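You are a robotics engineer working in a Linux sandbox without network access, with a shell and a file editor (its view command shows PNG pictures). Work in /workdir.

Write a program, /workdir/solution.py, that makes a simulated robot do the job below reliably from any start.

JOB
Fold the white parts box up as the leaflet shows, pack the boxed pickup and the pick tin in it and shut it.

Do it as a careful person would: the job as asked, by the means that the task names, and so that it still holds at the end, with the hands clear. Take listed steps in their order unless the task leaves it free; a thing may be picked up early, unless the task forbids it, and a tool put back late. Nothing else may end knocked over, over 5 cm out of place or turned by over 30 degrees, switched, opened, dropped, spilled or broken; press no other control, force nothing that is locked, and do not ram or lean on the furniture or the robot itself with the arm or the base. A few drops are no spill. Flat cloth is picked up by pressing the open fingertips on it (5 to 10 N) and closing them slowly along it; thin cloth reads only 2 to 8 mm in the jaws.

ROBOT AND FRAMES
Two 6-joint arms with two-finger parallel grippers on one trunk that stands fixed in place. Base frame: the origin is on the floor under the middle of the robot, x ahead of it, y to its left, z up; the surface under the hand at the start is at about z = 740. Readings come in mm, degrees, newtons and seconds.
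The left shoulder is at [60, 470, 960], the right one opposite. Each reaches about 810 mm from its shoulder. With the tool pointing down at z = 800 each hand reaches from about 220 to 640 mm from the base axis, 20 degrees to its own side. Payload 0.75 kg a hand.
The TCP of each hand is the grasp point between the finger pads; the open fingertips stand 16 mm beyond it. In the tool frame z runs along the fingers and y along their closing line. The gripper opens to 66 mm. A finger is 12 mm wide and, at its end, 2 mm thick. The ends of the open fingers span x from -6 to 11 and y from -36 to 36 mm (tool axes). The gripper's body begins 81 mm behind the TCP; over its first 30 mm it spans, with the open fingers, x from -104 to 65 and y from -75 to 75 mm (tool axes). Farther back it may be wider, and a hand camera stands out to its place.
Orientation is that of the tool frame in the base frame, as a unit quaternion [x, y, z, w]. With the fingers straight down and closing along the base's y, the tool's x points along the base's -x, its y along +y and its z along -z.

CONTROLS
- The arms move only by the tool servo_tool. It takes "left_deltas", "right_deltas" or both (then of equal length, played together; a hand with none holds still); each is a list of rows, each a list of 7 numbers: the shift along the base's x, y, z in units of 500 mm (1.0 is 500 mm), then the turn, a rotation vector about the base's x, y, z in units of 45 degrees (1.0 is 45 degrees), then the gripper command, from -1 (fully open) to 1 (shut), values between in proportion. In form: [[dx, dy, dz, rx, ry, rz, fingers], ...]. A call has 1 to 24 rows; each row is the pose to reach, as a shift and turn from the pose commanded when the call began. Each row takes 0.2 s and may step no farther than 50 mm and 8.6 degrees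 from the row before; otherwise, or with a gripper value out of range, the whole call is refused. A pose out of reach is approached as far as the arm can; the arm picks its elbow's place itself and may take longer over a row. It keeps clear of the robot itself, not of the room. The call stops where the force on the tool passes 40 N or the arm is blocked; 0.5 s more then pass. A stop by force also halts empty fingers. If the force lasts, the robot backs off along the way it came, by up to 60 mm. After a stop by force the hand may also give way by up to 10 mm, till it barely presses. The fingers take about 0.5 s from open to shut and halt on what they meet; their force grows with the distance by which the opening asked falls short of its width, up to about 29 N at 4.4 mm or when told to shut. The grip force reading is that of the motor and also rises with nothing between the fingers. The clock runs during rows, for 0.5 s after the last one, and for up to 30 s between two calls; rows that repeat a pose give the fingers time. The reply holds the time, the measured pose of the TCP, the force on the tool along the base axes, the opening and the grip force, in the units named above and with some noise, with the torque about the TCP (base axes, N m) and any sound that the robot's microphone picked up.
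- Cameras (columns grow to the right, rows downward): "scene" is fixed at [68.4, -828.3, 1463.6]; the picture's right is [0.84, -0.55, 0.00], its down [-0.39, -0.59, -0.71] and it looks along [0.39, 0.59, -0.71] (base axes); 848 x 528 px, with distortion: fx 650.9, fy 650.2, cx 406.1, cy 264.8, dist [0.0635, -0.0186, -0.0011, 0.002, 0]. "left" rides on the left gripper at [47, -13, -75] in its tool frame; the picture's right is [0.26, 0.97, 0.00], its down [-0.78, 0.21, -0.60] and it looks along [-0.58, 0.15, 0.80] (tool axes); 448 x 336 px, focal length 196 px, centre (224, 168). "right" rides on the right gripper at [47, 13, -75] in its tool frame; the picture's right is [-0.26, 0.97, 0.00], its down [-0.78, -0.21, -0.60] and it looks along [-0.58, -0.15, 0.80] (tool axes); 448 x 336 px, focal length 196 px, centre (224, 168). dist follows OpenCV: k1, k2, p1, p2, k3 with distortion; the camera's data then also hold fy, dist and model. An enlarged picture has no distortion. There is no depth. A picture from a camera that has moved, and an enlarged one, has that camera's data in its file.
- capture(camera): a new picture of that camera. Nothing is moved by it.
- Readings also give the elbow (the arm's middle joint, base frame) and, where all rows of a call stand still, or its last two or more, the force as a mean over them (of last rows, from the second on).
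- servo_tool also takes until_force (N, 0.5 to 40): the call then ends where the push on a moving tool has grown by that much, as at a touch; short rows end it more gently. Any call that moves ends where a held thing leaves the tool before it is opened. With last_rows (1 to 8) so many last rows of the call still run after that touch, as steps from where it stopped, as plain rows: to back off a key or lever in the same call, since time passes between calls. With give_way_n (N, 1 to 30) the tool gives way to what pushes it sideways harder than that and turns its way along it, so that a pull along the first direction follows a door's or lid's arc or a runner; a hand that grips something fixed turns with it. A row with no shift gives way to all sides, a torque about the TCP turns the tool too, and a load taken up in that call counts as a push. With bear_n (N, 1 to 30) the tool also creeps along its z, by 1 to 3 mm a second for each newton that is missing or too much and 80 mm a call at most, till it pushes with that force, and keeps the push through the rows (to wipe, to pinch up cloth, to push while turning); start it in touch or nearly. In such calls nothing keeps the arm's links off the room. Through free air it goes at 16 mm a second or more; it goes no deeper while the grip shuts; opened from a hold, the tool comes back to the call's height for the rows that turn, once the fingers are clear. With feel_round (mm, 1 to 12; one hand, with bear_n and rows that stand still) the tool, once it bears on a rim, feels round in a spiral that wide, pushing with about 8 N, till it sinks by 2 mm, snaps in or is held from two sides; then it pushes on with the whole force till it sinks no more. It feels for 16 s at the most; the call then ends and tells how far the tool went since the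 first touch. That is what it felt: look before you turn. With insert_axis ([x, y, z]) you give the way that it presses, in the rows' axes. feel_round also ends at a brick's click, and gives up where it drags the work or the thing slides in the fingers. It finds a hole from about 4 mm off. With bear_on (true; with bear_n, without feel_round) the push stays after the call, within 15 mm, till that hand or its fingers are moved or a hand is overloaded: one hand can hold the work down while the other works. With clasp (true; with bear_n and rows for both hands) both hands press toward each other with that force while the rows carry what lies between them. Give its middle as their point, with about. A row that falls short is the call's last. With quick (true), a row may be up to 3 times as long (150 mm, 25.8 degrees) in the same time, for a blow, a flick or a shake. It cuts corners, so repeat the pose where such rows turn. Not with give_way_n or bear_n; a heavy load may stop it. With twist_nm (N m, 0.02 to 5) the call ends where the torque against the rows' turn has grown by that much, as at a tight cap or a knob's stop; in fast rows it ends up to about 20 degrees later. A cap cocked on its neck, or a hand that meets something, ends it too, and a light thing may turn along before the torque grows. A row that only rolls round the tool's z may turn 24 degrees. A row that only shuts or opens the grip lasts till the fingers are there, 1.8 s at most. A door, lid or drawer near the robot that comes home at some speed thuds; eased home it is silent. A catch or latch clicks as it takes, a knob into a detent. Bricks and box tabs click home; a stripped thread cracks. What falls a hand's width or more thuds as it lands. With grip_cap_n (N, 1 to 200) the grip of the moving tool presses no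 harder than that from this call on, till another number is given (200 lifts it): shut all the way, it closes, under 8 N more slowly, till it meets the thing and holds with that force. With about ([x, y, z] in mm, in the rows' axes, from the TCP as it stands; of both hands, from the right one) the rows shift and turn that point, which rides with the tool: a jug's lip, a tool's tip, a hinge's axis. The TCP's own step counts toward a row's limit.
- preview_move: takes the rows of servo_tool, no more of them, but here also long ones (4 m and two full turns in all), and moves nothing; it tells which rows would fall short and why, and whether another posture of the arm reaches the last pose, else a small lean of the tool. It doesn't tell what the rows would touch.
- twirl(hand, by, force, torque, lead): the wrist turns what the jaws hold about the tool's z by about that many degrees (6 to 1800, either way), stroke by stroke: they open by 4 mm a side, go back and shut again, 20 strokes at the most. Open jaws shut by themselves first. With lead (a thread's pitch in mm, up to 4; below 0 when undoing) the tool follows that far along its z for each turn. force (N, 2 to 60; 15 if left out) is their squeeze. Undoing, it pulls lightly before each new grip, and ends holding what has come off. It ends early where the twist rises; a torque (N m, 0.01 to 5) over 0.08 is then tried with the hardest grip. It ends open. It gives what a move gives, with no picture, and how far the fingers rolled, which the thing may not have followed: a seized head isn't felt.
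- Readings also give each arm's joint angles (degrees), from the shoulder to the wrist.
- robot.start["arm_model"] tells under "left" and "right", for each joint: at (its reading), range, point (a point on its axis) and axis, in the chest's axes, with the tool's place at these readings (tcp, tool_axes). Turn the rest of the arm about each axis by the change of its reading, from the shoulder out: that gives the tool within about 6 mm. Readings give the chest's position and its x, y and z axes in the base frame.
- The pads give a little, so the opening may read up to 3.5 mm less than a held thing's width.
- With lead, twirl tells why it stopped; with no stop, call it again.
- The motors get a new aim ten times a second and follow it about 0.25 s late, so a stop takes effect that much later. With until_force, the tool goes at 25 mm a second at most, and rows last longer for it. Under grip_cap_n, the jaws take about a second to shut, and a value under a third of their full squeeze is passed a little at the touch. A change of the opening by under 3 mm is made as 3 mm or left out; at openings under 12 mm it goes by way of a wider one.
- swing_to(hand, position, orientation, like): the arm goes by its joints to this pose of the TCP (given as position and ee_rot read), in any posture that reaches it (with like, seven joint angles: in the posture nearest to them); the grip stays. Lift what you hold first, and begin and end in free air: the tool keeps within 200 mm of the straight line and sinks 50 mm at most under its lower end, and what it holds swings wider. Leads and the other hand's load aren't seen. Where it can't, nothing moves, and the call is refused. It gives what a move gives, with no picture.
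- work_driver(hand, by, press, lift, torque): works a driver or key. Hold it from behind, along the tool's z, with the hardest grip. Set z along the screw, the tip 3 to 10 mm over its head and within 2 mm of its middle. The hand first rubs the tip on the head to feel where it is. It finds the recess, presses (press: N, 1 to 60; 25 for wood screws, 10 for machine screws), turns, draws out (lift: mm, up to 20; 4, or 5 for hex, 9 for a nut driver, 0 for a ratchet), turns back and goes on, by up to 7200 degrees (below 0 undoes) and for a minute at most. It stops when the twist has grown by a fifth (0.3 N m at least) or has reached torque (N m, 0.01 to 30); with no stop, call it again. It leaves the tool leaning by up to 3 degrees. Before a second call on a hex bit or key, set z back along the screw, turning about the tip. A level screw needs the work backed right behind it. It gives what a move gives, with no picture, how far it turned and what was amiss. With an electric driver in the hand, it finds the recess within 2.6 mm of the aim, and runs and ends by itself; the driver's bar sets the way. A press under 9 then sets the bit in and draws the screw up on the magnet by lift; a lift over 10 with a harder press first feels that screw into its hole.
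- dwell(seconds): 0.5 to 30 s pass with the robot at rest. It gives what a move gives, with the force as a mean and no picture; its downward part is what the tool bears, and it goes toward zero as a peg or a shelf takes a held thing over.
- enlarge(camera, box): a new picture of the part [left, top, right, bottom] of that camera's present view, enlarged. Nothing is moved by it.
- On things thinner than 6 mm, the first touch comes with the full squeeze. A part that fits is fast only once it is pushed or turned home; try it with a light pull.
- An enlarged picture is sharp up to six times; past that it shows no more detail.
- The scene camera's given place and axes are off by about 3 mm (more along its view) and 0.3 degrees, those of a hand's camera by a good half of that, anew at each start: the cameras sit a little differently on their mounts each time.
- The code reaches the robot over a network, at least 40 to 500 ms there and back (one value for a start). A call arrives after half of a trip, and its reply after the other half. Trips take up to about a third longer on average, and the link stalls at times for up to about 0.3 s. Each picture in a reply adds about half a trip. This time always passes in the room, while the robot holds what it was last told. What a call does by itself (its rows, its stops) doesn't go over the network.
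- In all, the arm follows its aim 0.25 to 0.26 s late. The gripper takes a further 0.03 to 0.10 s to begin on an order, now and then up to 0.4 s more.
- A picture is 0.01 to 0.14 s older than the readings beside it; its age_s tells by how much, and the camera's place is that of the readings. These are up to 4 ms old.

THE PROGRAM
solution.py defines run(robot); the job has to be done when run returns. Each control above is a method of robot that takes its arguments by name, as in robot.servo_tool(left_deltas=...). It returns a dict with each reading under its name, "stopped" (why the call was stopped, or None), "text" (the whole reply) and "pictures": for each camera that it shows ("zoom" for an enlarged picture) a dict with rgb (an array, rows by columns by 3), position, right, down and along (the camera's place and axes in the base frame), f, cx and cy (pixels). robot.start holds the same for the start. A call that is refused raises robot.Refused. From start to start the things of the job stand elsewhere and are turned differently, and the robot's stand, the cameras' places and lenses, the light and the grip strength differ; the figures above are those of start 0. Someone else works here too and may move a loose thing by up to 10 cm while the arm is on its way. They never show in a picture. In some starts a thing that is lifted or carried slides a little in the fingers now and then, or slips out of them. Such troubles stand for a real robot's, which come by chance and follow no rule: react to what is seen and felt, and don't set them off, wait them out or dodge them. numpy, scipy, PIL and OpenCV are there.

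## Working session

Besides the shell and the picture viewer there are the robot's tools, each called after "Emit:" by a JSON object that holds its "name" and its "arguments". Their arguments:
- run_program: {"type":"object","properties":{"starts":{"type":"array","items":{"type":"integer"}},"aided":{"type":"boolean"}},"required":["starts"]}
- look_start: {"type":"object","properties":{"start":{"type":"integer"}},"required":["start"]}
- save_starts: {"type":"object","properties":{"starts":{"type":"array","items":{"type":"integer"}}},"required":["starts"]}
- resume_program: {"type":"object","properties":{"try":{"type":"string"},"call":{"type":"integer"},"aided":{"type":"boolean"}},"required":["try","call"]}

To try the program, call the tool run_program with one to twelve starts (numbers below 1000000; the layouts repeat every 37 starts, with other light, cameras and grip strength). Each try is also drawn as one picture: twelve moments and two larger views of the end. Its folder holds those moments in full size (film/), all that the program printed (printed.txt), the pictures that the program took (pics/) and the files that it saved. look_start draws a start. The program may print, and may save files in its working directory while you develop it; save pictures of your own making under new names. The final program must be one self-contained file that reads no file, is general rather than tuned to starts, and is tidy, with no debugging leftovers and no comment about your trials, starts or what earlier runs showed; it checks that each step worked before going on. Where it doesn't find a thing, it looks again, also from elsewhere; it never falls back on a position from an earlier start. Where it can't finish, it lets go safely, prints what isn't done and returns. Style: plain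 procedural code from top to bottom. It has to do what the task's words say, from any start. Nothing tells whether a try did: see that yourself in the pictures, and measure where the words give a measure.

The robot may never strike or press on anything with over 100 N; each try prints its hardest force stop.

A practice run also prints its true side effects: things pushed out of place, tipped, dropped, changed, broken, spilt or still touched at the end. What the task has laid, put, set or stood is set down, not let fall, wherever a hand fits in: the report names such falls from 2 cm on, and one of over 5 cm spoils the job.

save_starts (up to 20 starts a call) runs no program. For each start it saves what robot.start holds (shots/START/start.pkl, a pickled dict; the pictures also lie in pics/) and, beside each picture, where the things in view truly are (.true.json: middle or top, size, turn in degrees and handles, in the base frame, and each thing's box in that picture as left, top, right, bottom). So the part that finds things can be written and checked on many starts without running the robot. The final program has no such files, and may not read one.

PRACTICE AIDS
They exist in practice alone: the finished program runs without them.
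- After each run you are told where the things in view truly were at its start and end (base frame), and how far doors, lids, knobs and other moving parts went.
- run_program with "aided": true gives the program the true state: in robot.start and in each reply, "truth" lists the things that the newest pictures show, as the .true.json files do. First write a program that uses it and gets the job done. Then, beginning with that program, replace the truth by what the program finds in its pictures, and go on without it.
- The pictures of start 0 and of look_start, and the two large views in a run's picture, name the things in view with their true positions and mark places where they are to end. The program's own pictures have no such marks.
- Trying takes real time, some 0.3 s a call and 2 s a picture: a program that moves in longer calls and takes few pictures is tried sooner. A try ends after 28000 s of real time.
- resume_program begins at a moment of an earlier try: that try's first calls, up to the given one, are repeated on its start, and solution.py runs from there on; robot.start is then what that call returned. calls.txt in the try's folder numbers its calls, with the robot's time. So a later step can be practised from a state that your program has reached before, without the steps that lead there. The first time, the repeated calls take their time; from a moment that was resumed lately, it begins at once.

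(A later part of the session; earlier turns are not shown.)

```bash
cd /workdir; cat src/a_base.py src/b_see.py
```

```text
import itertools

import cv2
import numpy as np
from scipy.optimize import least_squares
from scipy.spatial.transform import Rotation

HANDS = ('left', 'right')
UP = np.array([0., 0., 1.])
BENCH = 740.
NOW = {}    # the robot, its last readings and what is known about the room


class Failed(Exception):
    """A step did not work and cannot be made good."""


def unit(v):
    v = np.asarray(v, float)
    return v / np.linalg.norm(v)


def turn(*degrees):
    """Rotation matrix of a rotation vector in degrees."""
    return cv2.Rodrigues(np.radians(np.array(degrees, float).ravel()))[0]


def turn_of(R):
    """Rotation vector of a rotation matrix, in degrees."""
    return Rotation.from_matrix(R).as_rotvec(degrees=True)


def sin(degrees):
    return np.sin(np.radians(degrees))


def cos(degrees):
    return np.cos(np.radians(degrees))


# ---------------------------------------------------------------- the arms' geometry

SHOULDER = {'left': np.array([60., 470, 960]), 'right': np.array([60., -470, 960])}
JOINT_LOW = np.array([-175., -104, 2, -175, -105, -175])
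JOINT_HIGH = np.array([175., 70, 178, 175, 126, 175])
FLANGE = np.array([[0., 0, 1], [0, 1, 0], [-1, 0, 0]])
UPPER_ARM, FOREARM, HAND_LENGTH = np.array([60., 0, 300]), 300., 199.8


def forward(hand, q):
    """TCP position and axes at joint angles q, then each joint's axis and a point on it."""
    waist = turn(0, 0, q[0])
    fore = waist @ turn(0, q[1] + q[2] - 90, 0)
    rolled = fore @ turn(q[3], 0, 0)
    palm = rolled @ turn(0, q[4], 0)
    shoulder = SHOULDER[hand]
    elbow = shoulder + waist @ turn(0, q[1], 0) @ UPPER_ARM
    wrist = elbow + FOREARM * fore[:, 0]
    axes = np.array([UP, waist[:, 1], waist[:, 1], fore[:, 0], rolled[:, 1], palm[:, 0]])
    points = np.array([shoulder, shoulder, elbow, wrist, wrist, wrist])
    return wrist + HAND_LENGTH * palm[:, 0], palm @ turn(q[5], 0, 0) @ FLANGE, axes, points


def inverse(hand, p, R):
    """Joint angles for a TCP pose, elbow up and wrist bent down; None if it is too far."""
    w = p - HAND_LENGTH * R[:, 2] - SHOULDER[hand]
    d, a = np.linalg.norm(w), np.linalg.norm(UPPER_ARM)
    if d >= a + FOREARM:
        return None
    rise = np.arcsin(w[2] / d)
    upper = rise + np.arccos((a * a + d * d - FOREARM ** 2) / (2 * a * d)) + np.arctan2(UPPER_ARM[0], UPPER_ARM[2])
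    lower = rise - np.arccos((FOREARM ** 2 + d * d - a * a) / (2 * FOREARM * d))
    q = np.degrees([np.arctan2(w[1], w[0]), np.pi / 2 - upper, upper - lower])
    M = (turn(0, 0, q[0]) @ turn(0, q[1] + q[2] - 90, 0)).T @ R @ FLANGE.T
    wrist = [np.arctan2(M[1, 0], -M[2, 0]), np.arccos(np.clip(M[0, 0], -1, 1)), np.arctan2(M[0, 1], M[0, 2])]
    return np.r_[q, np.degrees(wrist)]


def read_pose(reply, hand):
    return np.array(reply[hand + '_position'], float), Rotation.from_quat(reply[hand + '_ee_rot']).as_matrix()


# ---------------------------------------------------------------- the blank's geometry
# Box frame: origin on the bench under the floor's middle, u across the blank, v toward the
# front wall, z up. Panel: parent, point on the crease, its axis, outline, which edges are cut.

HALF_CARD = 1.5


def make_panels():
    panels = {'floor': (None, None, None, [(86.5, -81.6), (86.5, 81.6), (-86.5, 81.6), (-86.5, -81.6)], [])}
    for name, parent, v, half, cuts in (
            ('front', 'floor', 81.6, [(88, 81.6), (88, 132.5)], [0, 2]),
            ('top', 'front', 132.5, [(88, 132.5), (84, 139.5)], []),
            ('inner', 'top', 139.5, [(84, 139.5), (81, 189.3)], [0, 2]),
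            ('back', 'floor', -81.6, [(87, -81.6), (87, -134)], [0, 2]),
            ('lid', 'back', -134, [(82.5, -134), (82.5, -287)], []),
            ('flap', 'lid', -287, [(77.7, -288.5), (66, -331.7)], [0, 1, 2])):
        panels[name] = (parent, (0, v), (np.sign(v), 0), half + [(-a, b) for a, b in half[::-1]], cuts)
    for side, s in (('far', 1), ('near', -1)):
        wall = [(86.5, -79), (138.2, -79), (138.2, 79), (86.5, 79)]
        ear = [(136.3, 79), (136.3, 118.7), (126.7, 138.6), (90, 138.6), (90, 79)]
        wing = [(82.5, -139), (91, -142), (99, -148), (108, -157), (126.5, -188), (126.5, -265), (82.5, -281.5)]
        panels[side + ' side'] = ('floor', (s * 86.5, 0), (0, -s), [(s * u, v) for u, v in wall], [1])
        for end, e in (('front', 1), ('back', -1)):
            outline = [(s * u, e * v) for u, v in ear]
            panels[f'{side} {end} ear'] = (side + ' side', (0, e * 79), (e, 0), outline, [0, 1, 2, 3])
        panels[side + ' wing'] = ('lid', (s * 82.5, 0), (0, -s), [(s * u, v) for u, v in wing], range(6))
    return panels


PANELS = make_panels()
CREASES = list(PANELS)[1:]


def half_planes(outline):
    """Outward normals of a convex outline's sides, and their distances from the origin."""
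    poly = np.array(outline, float)
    normal = (np.roll(poly, -1, 0) - poly)[:, ::-1] * [1, -1]
    normal *= (np.sign(((poly - poly.mean(0)) * normal).sum(1)) / np.linalg.norm(normal, axis=1))[:, None]
    return normal, (poly * normal).sum(1)


OUTLINES = {name: half_planes(panel[3]) for name, panel in PANELS.items()}


def make_edge_points():
    """Points along the flat blank's cut edges and creases: panel, the panel beyond, place, tangent, outward normal."""
    lines = [(name, name, poly[c], poly[(c + 1) % len(poly)]) for name, (_, _, _, poly, cuts) in PANELS.items() for c in cuts]
    for s in (1, -1):
        lines += [('floor', 'floor', (s * 29.3, 73), (s * 66.3, 73)), ('inner', 'inner', (0, 189.3), (s * 30.3, 189.3)),
                  ('inner', 'inner', (s * 30.3, 192.3), (s * 64.3, 192.3)), ('inner', 'inner', (s * 64.3, 189.3), (s * 81, 189.3))]
    for name in CREASES:
        parent, point, axis, poly, _ = PANELS[name]
        ends = sorted(poly, key=lambda corner: abs(np.subtract(corner, point) @ axis[::-1]))[:2]
        lines += [(name, parent, *ends), (parent, name, *ends)]
    points = []
    for name, beyond, a, b in lines:
        a, b, inside = np.r_[a, 0.], np.r_[b, 0.], np.r_[np.mean(PANELS[name][3], 0), 0]
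        length, along = np.linalg.norm(b - a), unit(b - a)
        out = np.cross(along, UP) * np.sign(np.cross(along, UP) @ (a - inside))
        for d in np.linspace(2.5, length - 2.5, max(2, int(length / 4))):
            points.append((name, beyond, a + d * along + .8 * out * (name != beyond), along, out))
    return [np.array(column) for column in zip(*points)]


EDGE_PANEL, EDGE_BEYOND, EDGE_PLACE, EDGE_ALONG, EDGE_OUT = make_edge_points()
EDGES_OF = {name: np.nonzero(EDGE_PANEL == name)[0] for name in PANELS}
EDGES_TO = {name: np.nonzero(EDGE_BEYOND == name)[0] for name in PANELS}
EDGE_CUT = EDGE_PANEL == EDGE_BEYOND


def panel_frames(angles):
    """For each panel, the rotation and shift that take its flat places to the box frame."""
    frames = {'floor': (np.eye(3), HALF_CARD * UP)}
    for name, angle in zip(CREASES, angles):
        parent, point, axis, _, _ = PANELS[name]
        R, point = turn(axis[0] * angle, axis[1] * angle, 0), np.r_[point, 0]
        above, shift = frames[parent]
        frames[name] = (above @ R, shift + above @ (point - R @ point))
    return frames


# ---------------------------------------------------------------- seeing the blank
# One Kalman filter holds the blank's place, its creases, each arm's joint and camera errors and
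# the scene camera's error. Pictures correct it through the blank's cut edges.

PLACE = np.arange(3)
FOLD = {name: 3 + i for i, name in enumerate(CREASES)}
ERRORS = {'left': np.arange(17, 29), 'right': np.arange(29, 41), 'scene': np.arange(41, 47)}
JITTER = np.arange(47, 53)
ARM_SPREAD = [1.2, .5, .5, 3, 3, 3] + [2] * 3 + [.2] * 3
MEAN = np.zeros(53)
COVARIANCE = np.diag(np.square([30, 30, 5] + [.05] * 14 + ARM_SPREAD * 2 + [4] * 3 + [.3] * 3 + [1] * 6))


def expect(index, value, spread):
    """Forget what was known about some of the filter's values."""
    index = np.atleast_1d(index)
    if value is not None:
        MEAN[index] = value
    COVARIANCE[index, :] = COVARIANCE[:, index] = 0
    COVARIANCE[index, index] = np.square(spread)


def angle(crease):
    return MEAN[FOLD[crease]]


def doubt(crease):
    return np.sqrt(COVARIANCE[FOLD[crease], FOLD[crease]])


def frames_with(**folds):
    """The panels' frames with some creases at other angles than now."""
    return panel_frames([folds.get(crease, angle(crease)) for crease in CREASES])


def box_pose(x=MEAN):
    return np.array([x[0], x[1], BENCH]), turn(0, 0, x[2])


def in_box(points):
    origin, axes = box_pose()
    return (np.asarray(points, float) - origin) @ axes


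def camera_axes(picture):
    return np.array(picture['position'], float), np.array([picture[k] for k in ('right', 'down', 'along')], float).T


def camera_pose(picture, x=MEAN):
    """True place and axes of a picture's camera, in the base frame."""
    camera = picture['camera']
    error = x[ERRORS[camera]]
    if camera == 'scene':
        eye, R = camera_axes(picture)
        return eye + error[:3], turn(error[3:]) @ R
    p, R = forward(camera, picture['joints'] + error[:6])[:2]
    place, axes = NOW['mount'][camera]
    return p + R @ (place + error[6:9]), R @ turn(error[9:]) @ axes


def pixels(picture, seen):
    """Pixels of points given in the camera's axes."""
    depth = np.maximum(seen[..., 2], 1e-3)
    x, y = seen[..., 0] / depth, seen[..., 1] / depth
    if picture.get('dist') is not None:
        k1, k2, p1, p2, k3 = picture['dist']
        r2 = np.minimum(x * x + y * y, 2)
        gain = 1 + r2 * (k1 + r2 * (k2 + r2 * k3))
        x, y = x * gain + 2 * p1 * x * y + p2 * (r2 + 2 * x * x), y * gain + p1 * (r2 + 2 * y * y) + 2 * p2 * x * y
    return np.stack([picture['cx'] - .5 + picture['f'] * x,
                     picture['cy'] - .5 + picture.get('fy', picture['f']) * y], -1)


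def project(picture, points):
    eye, R = camera_pose(picture)
    return pixels(picture, (points - eye) @ R)


def sample(image, xy):
    xy = np.asarray(xy, np.float32)
    rows = xy.reshape(-1, xy.shape[-2], 2)
    return cv2.remap(image, rows[..., 0], rows[..., 1], cv2.INTER_LINEAR).reshape(xy.shape[:-1] + image.shape[2:])


def behind_robot(picture):
    """Mask of the pixels that the arms cover, by their joint angles."""
    mask, (eye, R) = np.zeros(picture['grey'].shape, np.uint8), camera_pose(picture)
    ball = np.array([unit(way) for way in itertools.product((-1, 0, 1), repeat=3) if any(way)])
    for hand in HANDS:
        middles, radii = arm_balls(hand, picture['camera'] == hand)
        for seen in (middles[:, None] + radii[:, None, None] * ball - eye) @ R:
            if (seen[:, 2] > .2 * np.linalg.norm(seen, axis=1)).all():
                cv2.fillConvexPoly(mask, cv2.convexHull(np.int32(pixels(picture, seen))), 1)
    return mask


def prepare(picture, camera):
    """Add the joint readings, a grey image and masks of what the dark robot leaves free."""
    picture = dict(picture, camera=camera)
    if camera != 'scene':
        (eye, R), (place, axes) = camera_axes(picture), NOW['mount'][camera]
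        picture['joints'] = inverse(camera, eye - R @ axes.T @ place, R @ axes.T)
    rgb = np.asarray(picture['rgb'], np.float32)
    white = np.percentile(rgb.min(2), 95)
    picture['grey'] = cv2.GaussianBlur(rgb.min(2), (0, 0), .7) / white
    dark = cv2.morphologyEx(np.uint8(rgb.max(2) < .3 * white), cv2.MORPH_OPEN, np.ones((9, 9), np.uint8))
    dark |= behind_robot(picture) & (cv2.blur(rgb.max(2), (5, 5)) < .5 * white)
    for name, size in (('free', 9), ('open', 1)):
        picture[name] = np.pad(1 - np.float32(cv2.dilate(dark, np.ones((size, size), np.uint8)))[2:-2, 2:-2], 2)
    return picture


def photo(camera, middle=None, half=0):
    """A picture; of the scene camera, enlarged round a point if one is given."""
    if middle is None:
        reply = NOW['robot'].capture(camera=camera)
        note(reply)  # DEV
        return prepare(reply['pictures'][camera], camera)
    corners = project(NOW['overview'], middle + half * np.array([(a, b, 0) for a in (-1, 1) for b in (-1, 1)]))
    centre, size = corners.mean(0), np.array(NOW['overview']['grey'].shape[::-1])
    extent = size * min(1, (np.ptp(corners, axis=0) / size).max())
    corner = np.clip(centre - extent / 2, 0, size - extent)
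    reply = NOW['robot'].enlarge(camera='scene', box=[int(v) for v in np.r_[corner, corner + extent]])
    note(reply)  # DEV
    return prepare(reply['pictures']['zoom'], 'scene')


def view_of(picture, x):
    """The camera's place and axes in the box frame, and the panels' frames, by the values x."""
    (eye, R), (origin, axes) = camera_pose(picture, x), box_pose(x)
    return (eye - origin) @ axes + x[JITTER[:3]], turn(x[JITTER[3:]]) @ axes.T @ R, panel_frames(x[3:17])


def edge_points(eye, frames):
    """The edge points on the faces that look at the eye, with tangent, outward and face normal."""
    place, along, out, face = np.zeros((4,) + EDGE_PLACE.shape)
    for name, (R, shift) in frames.items():
        own = EDGES_OF[name]
        place[own], face[own] = EDGE_PLACE[own] @ R.T + shift, R[:, 2]
        along[own], out[own] = EDGE_ALONG[own] @ R.T, EDGE_OUT[own] @ R.T
    face *= np.sign(((eye - place) * face).sum(1))[:, None]
    return place + HALF_CARD * face, along, out, face


def outlined(eye, frames):
    """The numbers of the edge points that stand out from an eye: cut edges and far-folded creases that nothing hides."""
    place, _, out, face = edge_points(eye, frames)
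    beyond, inner = np.zeros((2,) + place.shape)
    for name, (R, _) in frames.items():
        beyond[EDGES_TO[name]] = inner[EDGES_OF[name]] = R[:, 2]
    corner = ((face * inner).sum(1) < 0) & ((beyond * inner).sum(1) < .4) & (((eye - place) * beyond).sum(1) > 0)
    shown = np.nonzero(EDGE_CUT | corner)[0]
    for name, (R, shift) in frames.items():
        a, e = (place[shown] - shift) @ R, (eye - shift) @ R
        part = a[:, 2] / (a[:, 2] - e[2] + 1e-9)
        normal, distance = OUTLINES[name]
        outside = ((a[:, :2] + part[:, None] * (e - a)[:, :2]) @ normal.T - distance).max(1)
        shown = shown[(part <= 0) | (part >= 1) | (outside > 2.5) | (EDGE_PANEL[shown] == name) | (EDGE_BEYOND[shown] == name)]
    return shown


def edges_in_view(picture, x, panels):
    """Of some panels' edge points that should show: the numbers, pixels and outward image normals,
    how wide the cut looks beside each, and whether its face looks up into the light."""
    eye, R, frames = view_of(picture, x)
    shown = outlined(eye, frames)
    shown = shown[np.isin(EDGE_PANEL[shown], panels)]
    place, along, out, face = [column[shown] for column in edge_points(eye, frames)]
    seen = (place - eye) @ R
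    at, distance = pixels(picture, seen), np.linalg.norm(seen, axis=1)
    normal = (pixels(picture, seen + along @ R) - at)[:, ::-1] * [1, -1]
    cut_shows = ((eye - place) * out).sum(1) > .2 * distance
    normal *= np.sign((normal * (pixels(picture, seen + (out - cut_shows[:, None] * face) @ R) - at)).sum(1))[:, None]
    normal /= np.linalg.norm(normal, axis=1)[:, None] + 1e-9
    width = ((pixels(picture, seen - 2 * HALF_CARD * face @ R) - at) * normal).sum(1).clip(0, 12) * EDGE_CUT[shown]
    facing = cut_shows & EDGE_CUT[shown] | (((eye - place) * face).sum(1) > np.where(EDGE_CUT[shown], .06, .2) * distance)
    free = sample(picture['free'], np.clip(np.vstack([at, (0, 0)]), -9, 9999)[None])[0, :-1] > .99
    return [column[(seen[:, 2] > 15) & facing & free] for column in (shown, at, normal, width, face[:, 2] > .8)]


def contrast(picture, edges, offsets):
    """How much an edge shows at some offsets along each point's normal. The grey falls from a face
    to its cut; beyond the cut of a shaded face it may rise again."""
    _, at, normal, width, lit = edges
    along = normal[:, None, ::-1] * [1, -1]

    def fall(line):
        inside, outside = [sum(sample(picture['grey'], line + s * normal[:, None] + k * along) for k in (-1, 0, 1)) / 3
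                           for s in (-1, 1)]
        return (inside - outside) * (sample(picture['free'], line) > .99), inside

    line = at[:, None] + np.asarray(offsets)[:, None] * normal[:, None]
    (drop, inside), (beyond, _) = fall(line), fall(line + width[:, None, None] * normal[:, None])
    return np.where(lit[:, None], drop * (inside > .45), drop.clip(0) - beyond.clip(None, 0))


def match(picture, edges, reach):
    """Offset of the nearest clear edge along each normal, and whether there is one."""
    offsets = np.arange(-reach - .5, reach + .6, .5)
    shows = contrast(picture, edges, offsets)
    before, middle, after = shows[:, :-2], shows[:, 1:-1], shows[:, 2:]
    peak = (middle >= before) & (middle > after) & (middle > .045) & (before > 0) & (after > 0)
    score = peak * np.minimum(middle, .15) * np.exp(-.7 * (offsets[1:-1] / reach) ** 2)
    best = np.arange(len(shows)), score.argmax(1)
    shift = .25 * (before - after)[best] / np.minimum((before - 2 * middle + after)[best], -1e-6)
    return offsets[1:-1][best[1]] + shift, score[best] > 0


def fit_edges(picture, start, panels, reach):
    """Iterated Kalman update from the values start; gives values, covariance and what matched."""
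    used = np.r_[PLACE, 3:17, ERRORS[picture['camera']], JITTER]
    prior = np.linalg.inv(COVARIANCE)
    x = start.copy()
    for reach in [r for r in (18, 12, 8, 5, 3, 2) if r <= reach]:
        edges = edges_in_view(picture, x, panels)
        shown, at, normal = edges[:3]
        if len(shown) < 10:
            return start, COVARIANCE.copy(), shown, np.zeros(len(shown), bool)
        offset, found = match(picture, edges, reach)
        J = np.zeros((len(shown), len(x)))
        for i in used:
            eye, R, frames = view_of(picture, x + .05 * np.eye(len(x))[i])
            J[:, i] = ((pixels(picture, (edge_points(eye, frames)[0][shown] - eye) @ R) - at) * normal).sum(1) / .05
        step, scale = np.zeros(len(x)), max(reach / 4, .5)
        for _ in range(8):
            weight = found / (1 + ((offset - J @ step) / scale) ** 2) ** 2 / (4 * scale ** 2)
            covariance = np.linalg.inv(prior + J.T @ (J * weight[:, None]))
            step = covariance @ (J.T @ (weight * offset) - prior @ (x - MEAN))
        x += step
        good = found & (np.abs(offset - J @ step) < 1.2)
    return x, covariance, shown, good


def support(picture, x, panels, width):
    """By how much the edge points of some panels that lie near an edge outweigh those that do not."""
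    edges, offsets = edges_in_view(picture, x, panels), np.arange(-width, width + 1.)
    near = (contrast(picture, edges, offsets) if len(edges[0]) else np.zeros((0, len(offsets)))).clip(0, .15)
    return ((near * (1 - .3 * (offsets / width) ** 2)).max(1) - .05).sum()


def scan(pictures, panels, choices, width):
    """The filter's values with all combinations of some choices (index: values), the best supported first."""
    tries = [MEAN.copy() for _ in itertools.product(*choices.values())]
    for x, values in zip(tries, itertools.product(*choices.values())):
        x[list(choices)] = values
    return sorted(tries, key=lambda x: .01 * np.abs(x - MEAN).sum() - sum(support(p, x, panels, width) for p in pictures))


def update(picture, panels, moved):
    """Correct the filter by some panels in a picture; False, with nothing changed, if they do not fit it."""
    camera, starts = picture['camera'], [MEAN]
    expect(JITTER, 0, [.3] * 3 + [.02] * 3 if camera == 'scene' else [.4] * 3 + [.12] * 3)
    wrist = ERRORS[camera][3:6]
    if camera != 'scene' and COVARIANCE[wrist[0], wrist[0]] > 2:
        starts = scan([picture], panels, dict(zip(wrist, [range(-8, 9, 2)] * 2 + [(-5, 0, 5)])), 5)[:4]
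    elif moved > 3:
        steps = np.arange(-round(moved / 2.5), round(moved / 2.5) + 1) * 5.
        starts += scan([picture], panels, {0: MEAN[0] + steps, 1: MEAN[1] + steps}, 4)[:2]
    x, covariance, shown, good = max((fit_edges(picture, start, panels, 12 if moved else 5) for start in starts),
                                     key=lambda fit: fit[3].sum())
    show_fit(picture, x, shown, good, moved)  # DEV
    fits = good.sum() >= max(30, .45 * len(shown))
    if fits:
        MEAN[:], COVARIANCE[:] = x, covariance
    return fits


def carried_by(crease):
    """A crease's panel and all panels that hang on it."""
    return [crease] + [name for child in CREASES if PANELS[child][0] == crease for name in carried_by(child)]


def look(pictures, moved=1., unsure=None):
    """Correct the filter by some pictures; False if the blank fits none of them.
    The blank may have moved by some mm, and unsure gives the least and most that some creases may be at."""
    unsure = unsure or {}
    keep_look(pictures, moved, unsure)  # DEV
    drift = np.r_[moved, moved, moved / 3, [.4] * 14, ([.03] * 6 + [0] * 6) * 2, [0] * 12]
    COVARIANCE[:] += np.diag(np.square(drift))
    sure = [name for name in PANELS if not any(name in carried_by(crease) for crease in unsure)]
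    fits = False
    for picture in pictures:
        fits |= update(picture, sure, min(moved, 3) if fits else moved)
    if fits and unsure:
        for crease in sorted(unsure, key=CREASES.index):
            below = [other for other in carried_by(crease)[1:] if other in unsure]
            own = [name for name in carried_by(crease) if 'side' not in crease or name not in below]
            if below and 'side' not in crease:
                pair = {FOLD[name]: np.arange(unsure[name][0], unsure[name][1] + 1, 4.) for name in (crease, below[0])}
                MEAN[:] = scan(pictures, own, pair, 4)[0]
            x = scan(pictures, own, {FOLD[crease]: np.arange(unsure[crease][0], unsure[crease][1] + 1, 2.)}, 3)[0]
            expect(FOLD[crease], x[FOLD[crease]], 5)
        for picture in pictures:
            update(picture, list(PANELS), 0)
    done_look(fits, unsure)  # DEV
    return fits
```

```bash
cd /workdir; cat src/c_room.py src/d_move.py
```

```text
# ---------------------------------------------------------------- seeing the room

CELL = 3.
PLAN = np.stack(np.broadcast_arrays(np.arange(120, 780, CELL)[:, None], np.arange(-720, 600, CELL), BENCH), -1)


def cells(points):
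    """Row and column in the plan of the bench."""
    index = np.round((np.asarray(points)[..., :2] - PLAN[0, 0, :2]) / CELL).astype(int)
    return tuple(np.moveaxis(np.clip(index, 0, np.array(PLAN.shape[:2]) - 1), -1, 0))


def disc(radius):
    return cv2.getStructuringElement(cv2.MORPH_ELLIPSE, (2 * radius + 1,) * 2)


def from_above(picture, image):
    return sample(cv2.GaussianBlur(np.float32(image), (0, 0), .7), np.clip(project(picture, PLAN), -9, 9999))


def onto_bench(eye, points, level=BENCH):
    """Where the rays from an eye through some points meet a level."""
    return eye + (points - eye) * (eye[2] - level) / (eye[2] - points[..., 2:])


def search(picture):
    """The likeliest places (x, y, turn) of the blank, as it is now folded, anywhere on the bench."""
    slope = np.array(np.gradient(cv2.GaussianBlur(from_above(picture, picture['grey']), (0, 0), 1)))
    slope *= cv2.erode(from_above(picture, picture['free']), disc(1)) / np.maximum(np.linalg.norm(slope, axis=0), .02)
    eye, _, frames = view_of(picture, MEAN)
    place, _, out, _ = edge_points(eye, frames)
    shown = outlined(eye, frames)
    at = onto_bench(eye, place[shown], 0)
    normal = onto_bench(eye, (place + out)[shown], 0) - at
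    normal /= np.maximum(np.linalg.norm(normal, axis=1), .1)[:, None]
    found = []
    for spin in range(-180, 180, 2):
        R, pattern = turn(0, 0, spin), np.zeros((2, 261, 261), np.float32)
        rows, columns = np.clip(np.round(at @ R.T / CELL).astype(int) + 130, 0, 260).T[:2]
        for k in (0, 1):
            np.add.at(pattern[k], (rows, columns), -normal @ R[k])
        score = sum(cv2.filter2D(slope[k], -1, pattern[k], borderType=cv2.BORDER_CONSTANT) for k in (0, 1))
        found.append((score.max(), *PLAN[np.unravel_index(score.argmax(), score.shape)][:2], spin))
    return [place[1:] for place in sorted(found, reverse=True)[:4]]


def covered_by(picture, bodies, margin):
    """The cells of the plan that some convex bodies (base frame) hide from a picture's camera."""
    mask = np.zeros(PLAN.shape[:2], np.uint8)
    for body in bodies:
        cv2.fillConvexPoly(mask, cv2.convexHull(np.int32(cells(onto_bench(camera_pose(picture)[0], body))[::-1]).T), 1)
    return cv2.dilate(mask, disc(int(margin / CELL))) > 0


def panel_corners():
    origin, axes = box_pose()
    return [origin + (np.c_[PANELS[name][3], np.zeros(len(PANELS[name][3]))] @ R.T + shift) @ axes.T
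            for name, (R, shift) in panel_frames(MEAN[3:17]).items()]


def distance_from(mask):
    return CELL * cv2.distanceTransform(np.uint8(~mask), cv2.DIST_L2, 5)


def map_room(picture):
    """Note the bench's front edge, how much bare bench each place has round it, and where the leaflet stands."""
    rgb, visible = from_above(picture, picture['rgb']), from_above(picture, picture['free']) > .99
    own = covered_by(picture, panel_corners() + [item_corners(item, PLACES[item]) for item in PLACES], 12)
    middle = (np.abs(PLAN[..., :2] - [440, -50]) < [110, 380]).all(2)
    rgb = (rgb + 5) / (np.median(rgb[middle & visible & ~own], axis=0) + 5)
    shade = rgb.mean(2)
    smooth = np.linalg.norm(np.gradient(np.log(cv2.GaussianBlur(shade, (0, 0), .8))), axis=0) < .035
    plain = cv2.morphologyEx(np.uint8(visible & smooth & (np.ptp(rgb, axis=2) < .12 * shade) & ~own), cv2.MORPH_OPEN, disc(2))
    count, labels = cv2.connectedComponents(plain, connectivity=4)
    patches = [labels == k for k in range(1, count)]
    patches = [patch for patch in patches if patch.sum() > 300 and .75 < np.median(shade[patch]) < 1.13]
    bare = np.any([patch for patch in patches if PLAN[patch][:, 0].max() > 330 and PLAN[patch][:, 0].min() < 520], axis=0)
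    NOW['edge'] = PLAN[np.argmax(bare.sum(1) > 25), 0, 0] - 2 * CELL
    NOW['room'] = distance_from(~(bare | own & (PLAN[..., 0] > NOW['edge'])))
    bright = np.uint8(~np.any(patches, axis=0) & ~own & (shade > .9) & (PLAN[..., 0] > 480))
    bright = cv2.morphologyEx(cv2.morphologyEx(bright, cv2.MORPH_CLOSE, disc(2)), cv2.MORPH_OPEN, disc(6))
    behind = np.zeros_like(bright)
    for outline in cv2.findContours(bright, cv2.RETR_EXTERNAL, cv2.CHAIN_APPROX_SIMPLE)[0]:
        if cv2.contourArea(outline) > 1000:
            cv2.fillConvexPoly(behind, cv2.convexHull(outline), 1)
    NOW['leaflet'] = np.minimum(distance_from(behind > 0), 999) - distance_from(behind == 0)
    show_room(picture, bare, behind > 0)  # DEV


# ---------------------------------------------------------------- seeing the things to pack

ITEMS = {       # colour channel, height, width in the jaws, outline
    'pickup': (2, 21., 45., [(47.5 * a, 22.5 * b) for a in (1, -1) for b in (1, -1)]),
    'tin': (0, 19., 50., [(25 * cos(a), 25 * sin(a)) for a in range(0, 360, 12)])}
PLACES = {}     # x, y, turn and the height of what it stands on, base frame
COMPASS = np.array([(cos(a), sin(a)) for a in range(0, 360, 8)])


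def item_corners(item, place):
    _, height, _, outline = ITEMS[item]
    return np.array([(*at, z) for at in outline for z in (0, height)]) @ turn(0, 0, place[2]).T + place[[0, 1, 3]]


def coloured(picture, channel):
    """Mask of the blue (2) or red (0) pixels, whatever the colour of the light."""
    rgb = cv2.GaussianBlur(np.float32(picture['rgb']), (0, 0), .7)
    light = np.median(rgb[picture['grey'] > .45], axis=0)
    rgb *= 128 / light
    own, green, other = rgb[..., channel], rgb[..., 1], rgb[..., 2 - channel]
    mask = (own - np.maximum(green, other) > 5 + .14 * own) & (green - other < (1.2 if channel else .45) * (own - green))
    return cv2.morphologyEx(np.uint8(mask), cv2.MORPH_CLOSE, disc(2))


def fit_item(picture, item, outline):
    """The place at which an item fills an outline of pixels, and the mean miss in mm; None if it cannot."""
    eye, R = camera_pose(picture)
    height = ITEMS[item][1]
    ray = R @ [*((outline.mean(0) - [picture['cx'], picture['cy']]) / picture['f']), 1]
    if ray[2] > -.2:
        return None
    middle = onto_bench(eye, eye + ray, BENCH + height)
    origin, axes = box_pose()
    level = BENCH + 2 * HALF_CARD * (np.abs((middle - origin) @ axes)[:2] < 80).all()
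    scale = (middle - eye) @ R[:, 2] / picture['f']
    reach = outline @ COMPASS.T
    clear = sample(picture['open'], (outline[reach.argmax(0)] + 3 * COMPASS)[None])[0] > .99

    def misses(x):
        model = project(picture, item_corners(item, np.r_[x[:3], level])) @ COMPASS.T
        return np.r_[((model.max(0) + x[3] - reach.max(0)) * scale)[clear], 2 * x[3]]

    if clear.mean() < .55:
        return None
    fit = min((least_squares(misses, [*middle[:2], spin, 0], loss='soft_l1', max_nfev=25)
               for spin in ((0, 60, 120) if item == 'pickup' else (0,))), key=lambda fit: fit.cost)
    return np.r_[fit.x[:3], level], np.abs(fit.fun).mean()


def see_item(picture, item):
    """Find an item in a picture and note its place."""
    outlines = cv2.findContours(coloured(picture, ITEMS[item][0]), cv2.RETR_EXTERNAL, cv2.CHAIN_APPROX_NONE)[0]
    hulls = [cv2.convexHull(outline) for outline in outlines]
    fits = [fit_item(picture, item, np.float64(hull[:, 0])) for hull in hulls if cv2.contourArea(hull) > 120]
    fits = [fit for fit in fits if fit and fit[1] < 2.2 and fit[0][0] > 200 and abs(fit[0][1]) < 450]
    show_item(picture, item, fits)  # DEV
    if fits:
        PLACES[item] = min(fits, key=lambda fit: fit[1])[0]
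    return bool(fits)


# ---------------------------------------------------------------- moving the soft arms
# Each joint is a spring with dry friction. A plan is a list of true joint angles, joint torques
# to bear on the work and openings; the command leads the plan by what spring and friction take.

STIFFNESS = np.radians([64, 240, 227, 20, 37, 10])     # N m a degree
DOWN = turn(0, 180, 0)
FULL = 66.
NO_PUSH = np.zeros(3)
ARMS = {}


def joints(hand):
    """True joint angles by the last readings."""
    return inverse(hand, *read_pose(NOW['reply'], hand)) + MEAN[ERRORS[hand][:6]]


def opening(hand):
    return NOW['reply'][hand + '_gripper_width']


def tip_of(gap=0, finger=0):
    """Tool coordinates of the inner edge of one fingertip (+1 or -1), or of the middle (0)."""
    return np.array([2.5, finger * gap / 2, 16])


def tool_in_box(hand, tip):
    """Where a point of the tool is, and the tool's axes, in the box frame."""
    (p, R), (origin, axes) = forward(hand, joints(hand))[:2], box_pose()
    return (p + R @ tip - origin) @ axes, axes.T @ R


def sag_and_friction(hand, q, torque):
    """Degrees that the joints hang back under the arm's weight, and that their friction takes."""
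    points = forward(hand, q)[3]
    elbow, wrist = (points[2:4] - SHOULDER[hand]) @ [cos(q[0]), sin(q[0]), 0]
    weight = np.array([0, .016 * wrist, .012 * (wrist - elbow), 0, 0, 0])
    load = np.abs(weight - torque) * [0, 1, 1, 0, 0, 0]
    return weight * .12, np.array([.09, .12, .1, .1, .2, .2]) + .1 * load


def adopt(hand):
    """Go on from where the arm is."""
    ARMS[hand].update(q=joints(hand), torque=np.zeros(6), way=np.zeros(6))


def settle(hand):
    """At the start and after a stop, the robot's own command is what keeps the arm where it is."""
    q = inverse(hand, *read_pose(NOW['reply'], hand))
    ARMS[hand]['command'] = forward(hand, q - sag_and_friction(hand, q, 0)[0] - ARMS[hand]['sag'])[:2]
    adopt(hand)


def solve(hand, point, R, tip):
    """Joint angles that put a point of the tool at a point of the box frame; None if there are none."""
    origin, axes = box_pose()
    q = inverse(hand, origin + axes @ (point - R @ tip), axes @ R)
    return q if q is not None and (q > JOINT_LOW).all() and (q < JOINT_HIGH).all() else None


def step_at(hand, point, R, tip, gap, push=NO_PUSH, twist=NO_PUSH):
    """One step of a plan; push (N) and twist (N m) are what the tool puts on the work there."""
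    q = solve(hand, np.asarray(point, float), R, tip)
    if q is None:
        raise Failed(f'the {hand} hand cannot reach its work')
    p, tool, joint_axes, points = forward(hand, q)
    axes = box_pose()[1]
    torque = np.cross(joint_axes, p + tool @ tip - points) @ (axes @ push) / 1000 + joint_axes @ (axes @ twist)
    return q, torque, gap


def line(hand, point, R, tip, gap, push=NO_PUSH, pace=10., after=None, least=1):
    """Plan a straight move of a point of the tool, at pace mm a row."""
    q, torque, _ = after[-1] if after else (ARMS[hand]['q'], ARMS[hand]['torque'], None)
    (p, R0), (origin, axes) = forward(hand, q)[:2], box_pose()
    start, R0 = (p + R0 @ tip - origin) @ axes, axes.T @ R0
    spin = turn_of(R @ R0.T)
    last = step_at(hand, point, R, tip, gap, np.asarray(push, float))
    count = int(np.ceil(max(1, least, np.linalg.norm(point - start) / pace, np.linalg.norm(spin) / 6,
                            np.abs((last[1] - torque) / STIFFNESS).max() / 1.5)))
    plan = list(after or [])
    for part in np.arange(1, count + 1) / count:
        q = step_at(hand, start + part * (point - start), turn(part * spin) @ R0, tip, gap)[0]
        plan.append((q, torque + part * (last[1] - torque), gap))
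    return plan


def through(hand, poses, pace=7.):
    """Plan a move through poses (point, R, tip, gap, push), with the opening changing evenly on the way."""
    plan, before = [], ARMS[hand]['gap']
    for point, R, tip, gap, push in poses:
        done = len(plan)
        plan = line(hand, point, R, tip, gap, push, pace=pace, after=plan, least=abs(gap - before) / pace)
        gaps = np.linspace(before, gap, len(plan) - done + 1)[1:]
        plan[done:], before = [(q, torque, gap) for (q, torque, _), gap in zip(plan[done:], gaps)], gap
    return plan


def arc(hand, goal, gap, after=None):
    """Plan a move by the joints through free air."""
    q = after[-1][0] if after else ARMS[hand]['q']
    count = int(np.ceil(max(1, np.abs((goal - q) / [4, 4, 5, 7, 7, 7]).max())))
    return list(after or []) + [(q + part * (goal - q), np.zeros(6), gap) for part in np.arange(1, count + 1) / count]


def rows_of(hand, plan):
    """Commanded poses for a plan, in small enough steps; the quicker fingers get theirs a row later."""
    arm, rows = ARMS[hand], []
    p0, R0 = arm['command']
    for q, torque, gap in plan:
        arm['way'] = np.clip(arm['way'] + (q - arm['q'] + (torque - arm['torque']) / STIFFNESS) / .15, -1, 1)
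        sag, friction = sag_and_friction(hand, q, torque)
        lead = torque / STIFFNESS + friction * arm['way'] - sag - arm['sag']
        p, R = forward(hand, q - MEAN[ERRORS[hand][:6]] + lead)[:2]
        spin = turn_of(R @ R0.T)
        count = int(max(np.linalg.norm(p - p0) / 49, np.linalg.norm(spin) / 8.5)) + 1
        rows += [(p0 + part * (p - p0), turn(part * spin) @ R0, arm['gap']) for part in np.arange(1, count + 1) / count]
        p0, R0 = p, R
        arm.update(q=q, torque=torque, gap=gap)
    return rows + [(p0, R0, arm['gap'])]


def play(plans, **limits):
    """Play the hands' plans together; False if the robot stopped them."""
    rows = {hand: rows_of(hand, plan) for hand, plan in plans.items()}
    count = max(map(len, rows.values()))
    for first in range(0, count, 24):
        deltas = {}
        for hand, own in rows.items():
            p0, R0 = ARMS[hand]['command']
            part = (own + own[-1:] * count)[first:min(first + 24, count)]
            deltas[hand + '_deltas'] = [[*map(float, (p - p0) / 500), *map(float, turn_of(R @ R0.T) / 45),
                                         float(np.clip(1 - 2 * gap / FULL, -1, 1))] for p, R, gap in part]
            ARMS[hand]['command'] = part[-1][:2]
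        NOW['reply'] = NOW['robot'].servo_tool(**deltas, **limits)
        note(NOW['reply'])  # DEV
        NOW['clicks'] += NOW['reply']['text'].count('click')
        if NOW['reply']['stopped'] or 'out of reach' in NOW['reply']['text']:
            for hand in rows:
                settle(hand)
            return False
    return True


def follow(hand, poses, pace=7., **limits):
    """Move through poses one call at a time, going on where a panel slips off a finger."""
    slipped = False
    for pose in poses:
        for _ in range(3):
            if play({hand: through(hand, [pose], pace)}, **limits):
                if slipped:
                    learn_sag(hand)
                slipped = False
                break
            if 'left the tool' not in str(NOW['reply']['stopped']):
                raise Failed(f'the {hand} hand was stopped')
            slipped = True
        rep('    .', hand, pose[2])  # DEV


def learn_sag(hand):
    """In free air, put the miss of the last move down to the arm's sag."""
    arm = ARMS[hand]
    miss = joints(hand) - arm['q']
    if np.abs(miss + arm['sag']).max() > 5:
        arm['sag'] = np.zeros(6)
        settle(hand)
    else:
        arm.update(sag=arm['sag'] + miss, q=arm['q'] + miss)


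def start_up(robot):
    NOW.update(robot=robot, reply=robot.start, mount={}, clicks=0)
    for hand in HANDS:
        (p, R), (eye, axes) = read_pose(robot.start, hand), camera_axes(robot.start['pictures'][hand])
        NOW['mount'][hand] = ((eye - p) @ R, R.T @ axes)
        ARMS[hand] = dict(sag=np.zeros(6), gap=opening(hand))
        settle(hand)
    NOW['overview'] = prepare(robot.start['pictures']['scene'], 'scene')
```

```bash
cd /workdir; cat src/e_plan.py
```

```text
# ---------------------------------------------------------------- choosing poses

ROBOT_PLATE = (178., 850.)      # the robot's own base plate reaches to this x and this z
HAND_SHAPE = np.array(          # balls round the gripper, tool frame: x, y, z, radius
    [(0, y, z, 24) for y in (-54, -27, 0, 27, 54) for z in (-100, -125)]
    + [(0, 0, z, 38) for z in (-140, -170, -200)]
    + [(-85, 0, -110, 32), (-85, 0, -135, 32), (-50, 0, -130, 22), (50, 0, -80, 26)], float)
FRONTWARD = np.array([0., 1., 0.])
SIDEWAYS = [(abs(sideways) / 3, (finger, sideways)) for finger in (1, -1) for sideways in range(-30, 31, 10)]


def leaning(out, finger, lean=0., sideways=0.):
    """Tool axes that close along out, with one finger away from it and the hand leaning toward it."""
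    upright = np.array([np.cross(finger * out, UP), -finger * out, -UP]).T
    return turn(lean * np.cross(UP, out)) @ turn(sideways * out) @ upright


def hand_balls(hand, q, gap):
    """Middles (base frame) and radii of balls round the hand and forearm, then round the fingers."""
    p, R, _, points = forward(hand, q)
    fingers = [(0, side * (gap / 2 + .2 * back), 16 - back, 4 + .3 * back) for side in (1, -1) for back in (10, 35, 60)]
    shape = np.vstack([HAND_SHAPE, fingers])
    forearm = np.linspace(points[3], points[2], 7)[1:]
    return np.vstack([forearm, p + shape[:, :3] @ R.T]), np.r_[np.full(6, 34.), shape[:, 3]]


def arm_balls(hand, fingers_only):
    """Middles and radii of balls that fill a whole arm as it stands, or its fingers."""
    q = joints(hand)
    p, R, _, points = forward(hand, q)
    fingers = np.array([(0, side * (opening(hand) / 2 + .2 * back), 16 - back, 4 + .3 * back)
                        for side in (1, -1) for back in range(5, 65, 7)])
    balls = [(p + fingers[:, :3] @ R.T, fingers[:, 3])]
    if not fingers_only:
        bend = SHOULDER[hand] + turn(0, 0, q[0]) @ turn(0, q[1], 0) @ (UPPER_ARM * UP)
        balls += [hand_balls(hand, q, opening(hand)), (np.linspace(points[2], points[3], 13), np.full(13, 40)),
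                  (np.linspace(SHOULDER[hand], bend, 13), np.full(13, 45)), (SHOULDER[hand] - [0 * UP, 90 * UP], [85, 95])]
    return [np.concatenate(column) for column in zip(*balls)]


def card_distance(points, frames):
    """Distance of points of the box frame from the nearest panel."""
    nearest = np.full(len(points), np.inf)
    for name, (R, shift) in frames.items():
        own, poly = (points - shift) @ R, np.array(PANELS[name][3])
        beside = np.maximum(np.maximum(poly.min(0) - own[:, :2], own[:, :2] - poly.max(0)), 0)
        nearest = np.minimum(nearest, np.sqrt((beside ** 2).sum(1) + own[:, 2] ** 2))
    return nearest


def clearance(hand, q, gap, frames):
    """How far a hand keeps from the other, the robot's plate, the card and the leaflet, which leans back."""
    balls, radii = hand_balls(hand, q, gap)
    other = HANDS[hand == 'left']
    others, other_radii = hand_balls(other, ARMS[other]['q'], ARMS[other]['gap'])
    apart = (np.linalg.norm(balls[:, None] - others, axis=2) - radii[:, None] - other_radii).min() - 10
    as_read = hand_balls(hand, q - MEAN[ERRORS[hand][:6]], gap)[0]
    plate = np.linalg.norm(np.maximum(np.minimum(balls, as_read)[:, [0, 2]] - ROBOT_PLATE, 0), axis=1)
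    body = in_box(balls[:-6])
    card = np.minimum(card_distance(body, frames), body[:, 2]) - radii[:-6]
    leaflet = np.maximum(NOW['leaflet'][cells(balls)] + .25 * (balls[:, 2] - BENCH), balls[:, 2] - BENCH - 280)
    return min(apart, (plate - radii).min(), card.min() + 5, (leaflet - radii).min())


def ease(hand, q, gap, frames):
    """How far a pose keeps from the joints' limits and from all around it, roughly in mm."""
    if q is None:
        return -99.
    limits = min(2 * (67 - q[1]), q[2] - 28, q[4] - 10, 2 * (122 - q[4]), 110 - abs(q[3]), 172 - abs(q[5]))
    return limits if limits < 0 else min(limits, clearance(hand, q, gap, frames))


def easiest(hand, options, poses_of, frames=None):
    """Of (cost, option) pairs, the margin and option whose poses (point, R, tip, gap) are easiest for the arm."""
    frames, best = frames or panel_frames(MEAN[3:17]), (-np.inf, -99., None)
    for cost, option in sorted(options, key=lambda pair: pair[0]):
        if 25 - cost > best[0]:
            margin = min(25, *(ease(hand, solve(hand, *pose[:3]), pose[3], frames) for pose in poses_of(option)))
            score = margin - cost - 100 * (margin < 0)
            best = max(best, (score, margin, option), key=lambda entry: entry[0])
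    return best[1:]


def choose(hand, options, poses_of, frames=None):
    margin, option = easiest(hand, options, poses_of, frames)
    log(f'  choose {hand} margin {margin:.0f}', option if len(str(option)) < 30 else '')  # DEV
    if margin < 0:
        raise Failed(f'the {hand} hand has no room for its work')
    return option


def homeward(hand, point):
    return unit((in_box(SHOULDER[hand]) - point) * [1, 1, 0])


def postures(hand, point, yaws=range(-180, 180, 30)):
    """Tool axes, with a cost, that point down or lean back toward the hand's own shoulder."""
    axis = np.cross(UP, homeward(hand, point))
    return [(lean / 6 + abs(off) / 30 + abs(yaw) / 180, turn(lean * turn(0, 0, off) @ axis) @ turn(0, 0, yaw) @ DOWN)
            for lean in (0, 12, 24, 36, 48) for off in ((0, -35, 35) if lean else (0,)) for yaw in yaws]


# ---------------------------------------------------------------- getting about

def above(hand, point, R, tip, height):
    """The point at some height over another, drawn in toward the shoulder as far as the arm needs."""
    for back in range(0, 200, 10):
        top = np.r_[point[:2], max(point[2], height)] + back * homeward(hand, point)
        q = solve(hand, top, R, tip)
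        if q is not None and q[2] > 24:
            return top
    raise Failed(f'the {hand} hand cannot get over its work')


def rise(hand, height):
    """Plan a move straight up, if the fingertips are lower than a height."""
    point, R = tool_in_box(hand, tip_of())
    if ARMS[hand]['torque'].any():
        adopt(hand)
    if point[2] > height - 10:
        return []
    return line(hand, above(hand, point, R, tip_of(), height), R, tip_of(), ARMS[hand]['gap'], pace=25)


def flight(hand, goal, gap, height):
    """Plan the lowest clear way to the joint angles that goal gives for a height."""
    frames, ways = panel_frames(MEAN[3:17]), []
    for extra in (0, 40, 80, 130, 190):
        start = rise(hand, height + extra)
        plan = arc(hand, goal(height + extra), gap, start)
        ways.append((min(clearance(hand, q, gap, frames) for q, _, _ in plan[len(start):]), plan))
        if ways[-1][0] > 3:
            break
    if len(ways) > 1: log('  flight', hand, [round(w[0]) for w in ways])  # DEV
    return max(ways, key=lambda way: way[0])[1]


def glide(hand, plan):
    if not play({hand: plan}):
        raise Failed(f'the {hand} hand was stopped on its way')
    learn_sag(hand)


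def fly(hand, point, R, tip, gap, height=95., check=False):
    """Go to a pose in free air, over anything lower than a height; check has the hand look before it sinks."""
    glide(hand, flight(hand, lambda height: solve(hand, above(hand, point, R, tip, height), R, tip), gap, height))
    if check:
        watch(hand)
    top = above(hand, point, R, tip, min(height, point[2] + 50))
    plan = line(hand, top, R, tip, gap, pace=25) if tool_in_box(hand, tip)[0][2] > top[2] + 10 else []
    if np.linalg.norm(tool_in_box(hand, tip)[0] - point) > 5 or plan:
        glide(hand, line(hand, point, R, tip, gap, pace=20, after=plan))


def choose_parking(hand):
    """Turn the resting arm as far outward as it takes to clear the scene camera's view of the bench."""
    eye, scored = camera_pose(NOW['overview'])[0], []
    for outward in range(0, 121, 20):
        spin = turn(0, 0, outward * np.sign(SHOULDER[hand][1]))
        q = inverse(hand, SHOULDER[hand] + spin @ [240, 0, -10], spin @ DOWN)
        p, _, _, points = forward(hand, q)
        arm = np.vstack([np.linspace(a, b, 8) for a, b in zip(points[1:4], [points[2], points[3], p])])
        inside = ([300, 500] - np.abs(onto_bench(eye, arm)[:, :2] - [430, -30])).min(1)
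        scored.append((inside.clip(0, 100).sum() + outward, outward, q))
    ARMS[hand]['parked'] = min(scored)[2]


def park(*hands, height=110.):
    for hand in hands:
        if np.abs(ARMS[hand]['q'] - ARMS[hand]['parked']).max() > 6:
            glide(hand, flight(hand, lambda _: ARMS[hand]['parked'], FULL, height))


def lowest_tip(R):
    """The corner of the closed fingertips that meets a level face first."""
    return tip_of() - np.clip(R[2] * [40, 14, 0], [-6, -2, 0], [6, 2, 0])


def touch_down(hand, point, R, tip, gap, force, approach=16 * UP):
    """Set a point of the tool on the work from above and press on it."""
    fly(hand, point + approach, R, tip, gap, check=True)
    glide(hand, line(hand, point + 6 * UP, R, tip, gap, pace=4))
    plan = line(hand, point, R, tip, gap, pace=3)
    if not play({hand: line(hand, point, R, tip, gap, push=-force * UP, after=plan)}):
        raise Failed(f'the {hand} hand was stopped as it pressed')


def holds(hand, spots):
    """Ways to press on some spots of the blank, given best first, with the hand leaning to its own side."""
    origin, axes = box_pose()
    return [(4 * rank + abs(lean - 24) / 6 + abs(yaw) / 180,
             (np.r_[spot, 2 * HALF_CARD], turn(0, 0, yaw) @ turn(0, way * lean, 0) @ DOWN))
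            for rank, spot in enumerate(spots) if (origin + axes[:, :2] @ spot)[0] > NOW['edge'] + 20
            for yaw in range(-180, 180, 20) for lean in (12, 24, 36, 45) for way in (1, -1)
            if way * sin(yaw + MEAN[2]) * SHOULDER[hand][1] > 250]


def hold_down(hand, spots):
    """Hold the blank on the bench with both fingertips of the open hand."""
    if not ARMS[hand]['torque'].any():
        park(HANDS[hand == 'left'])
        point, R = choose(hand, holds(hand, spots), lambda option: [(*option, tip_of(), FULL)])
        touch_down(hand, point, R, lowest_tip(R), FULL, 15)


def lift_off(*hands):
    """Take the pressure off first, so that nothing is dragged, then rise."""
    plans = {}
    for hand in hands:
        point, R = tool_in_box(hand, tip_of())
        plans[hand] = line(hand, point + 2 * UP, R, tip_of(), ARMS[hand]['gap'])
        plans[hand] = line(hand, point + 12 * UP, R, tip_of(), ARMS[hand]['gap'], after=plans[hand])
    play(plans)


# ---------------------------------------------------------------- looking

def close_up():
    origin, axes = box_pose()
    return photo('scene', origin + axes @ [0, -70, 0], 230)


def watch(hand):
    """Make sure, from where the hand is, that the blank is where it was."""
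    before = MEAN[PLACE].copy()
    if not (look([photo(hand)], 2) or look([close_up()], 6)) or np.abs(MEAN[PLACE] - before).max() > 14:
        raise Failed('the box is not where it was')


def view_from(hand, point, yaw=0., lean=0.):
    """A picture from the hand, held about so with its fingertips at a point; None if it cannot get there."""
    options = [(cost + abs(turn_of(R @ DOWN.T)[2] - yaw) / 10 + abs(np.degrees(np.arccos(-R[2, 2])) - lean) / 2, R)
               for cost, R in postures(hand, point)]
    margin, R = easiest(hand, options, lambda R: [(point, R, tip_of(), FULL)])
    if margin > 0:
        fly(hand, point, R, tip_of(), FULL)
        return photo(hand)


def views(*spots):
    """Pictures of the bench: the scene camera's, then the hands' from high over some spots (hand, x, y)."""
    park(*HANDS)
    yield photo('scene')
    for hand, x, y in spots:
        picture = view_from(hand, in_box([x, y, BENCH + 230]))
        if picture:
            yield picture
        park(hand)


def find_blank(moved=8., unsure=None):
    """Look for the blank where it should be, then all over the bench."""
    if moved and look([close_up()], moved, unsure):
        return
    for picture in views(('right', 380, -200), ('left', 380, 50), ('right', 380, -350)):
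        for place in search(picture):
            expect(PLACE, place, [30, 30, 5])
            if look([picture], 1, unsure):
                look([close_up()], 3)
                return
    raise Failed('the box is nowhere to be seen')


def arms_hide(creases):
    """Whether the arms stand between the scene camera and some panels."""
    corners = [corners for name, corners in zip(PANELS, panel_corners()) if name in creases]
    return sample(behind_robot(NOW['overview']), project(NOW['overview'], np.vstack(corners))[None]).mean() > .2


def measure(hand, **unsure):
    """See where some creases have come to rest; each is given as (least, likeliest, most)."""
    for crease, (_, likeliest, _) in unsure.items():
        MEAN[FOLD[crease]] = likeliest
    unsure = {crease: (least, most) for crease, (least, _, most) in unsure.items()}
    near = photo(hand)
    if arms_hide(unsure):
        park(hand)
    if not look([close_up(), near], 6, unsure):
        let_go()
        find_blank(0, unsure)


def calibrate(hand):
    """Find the arm's joint and camera errors from views of the flat blank."""
    side, seen = (1 if hand == 'left' else -1), 0
    for height, v, lean, yaw in ((170, 90, 12, 0), (70, 70, 0, 60), (70, 70, 12, -60), (70, 50, 36, 0), (70, 90, 24, 30)):
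        spots = [np.array([u, side * (v + more), height]) for more in (0, 70, 140) for u in (-30., 40.)]
        picture = next(filter(None, (view_from(hand, spot, side * yaw, lean) for spot in spots)), None)
        seen += bool(picture) and look([picture])
    park(hand)
    if seen < 3:
        raise Failed(f'the {hand} hand cannot see the blank')
```

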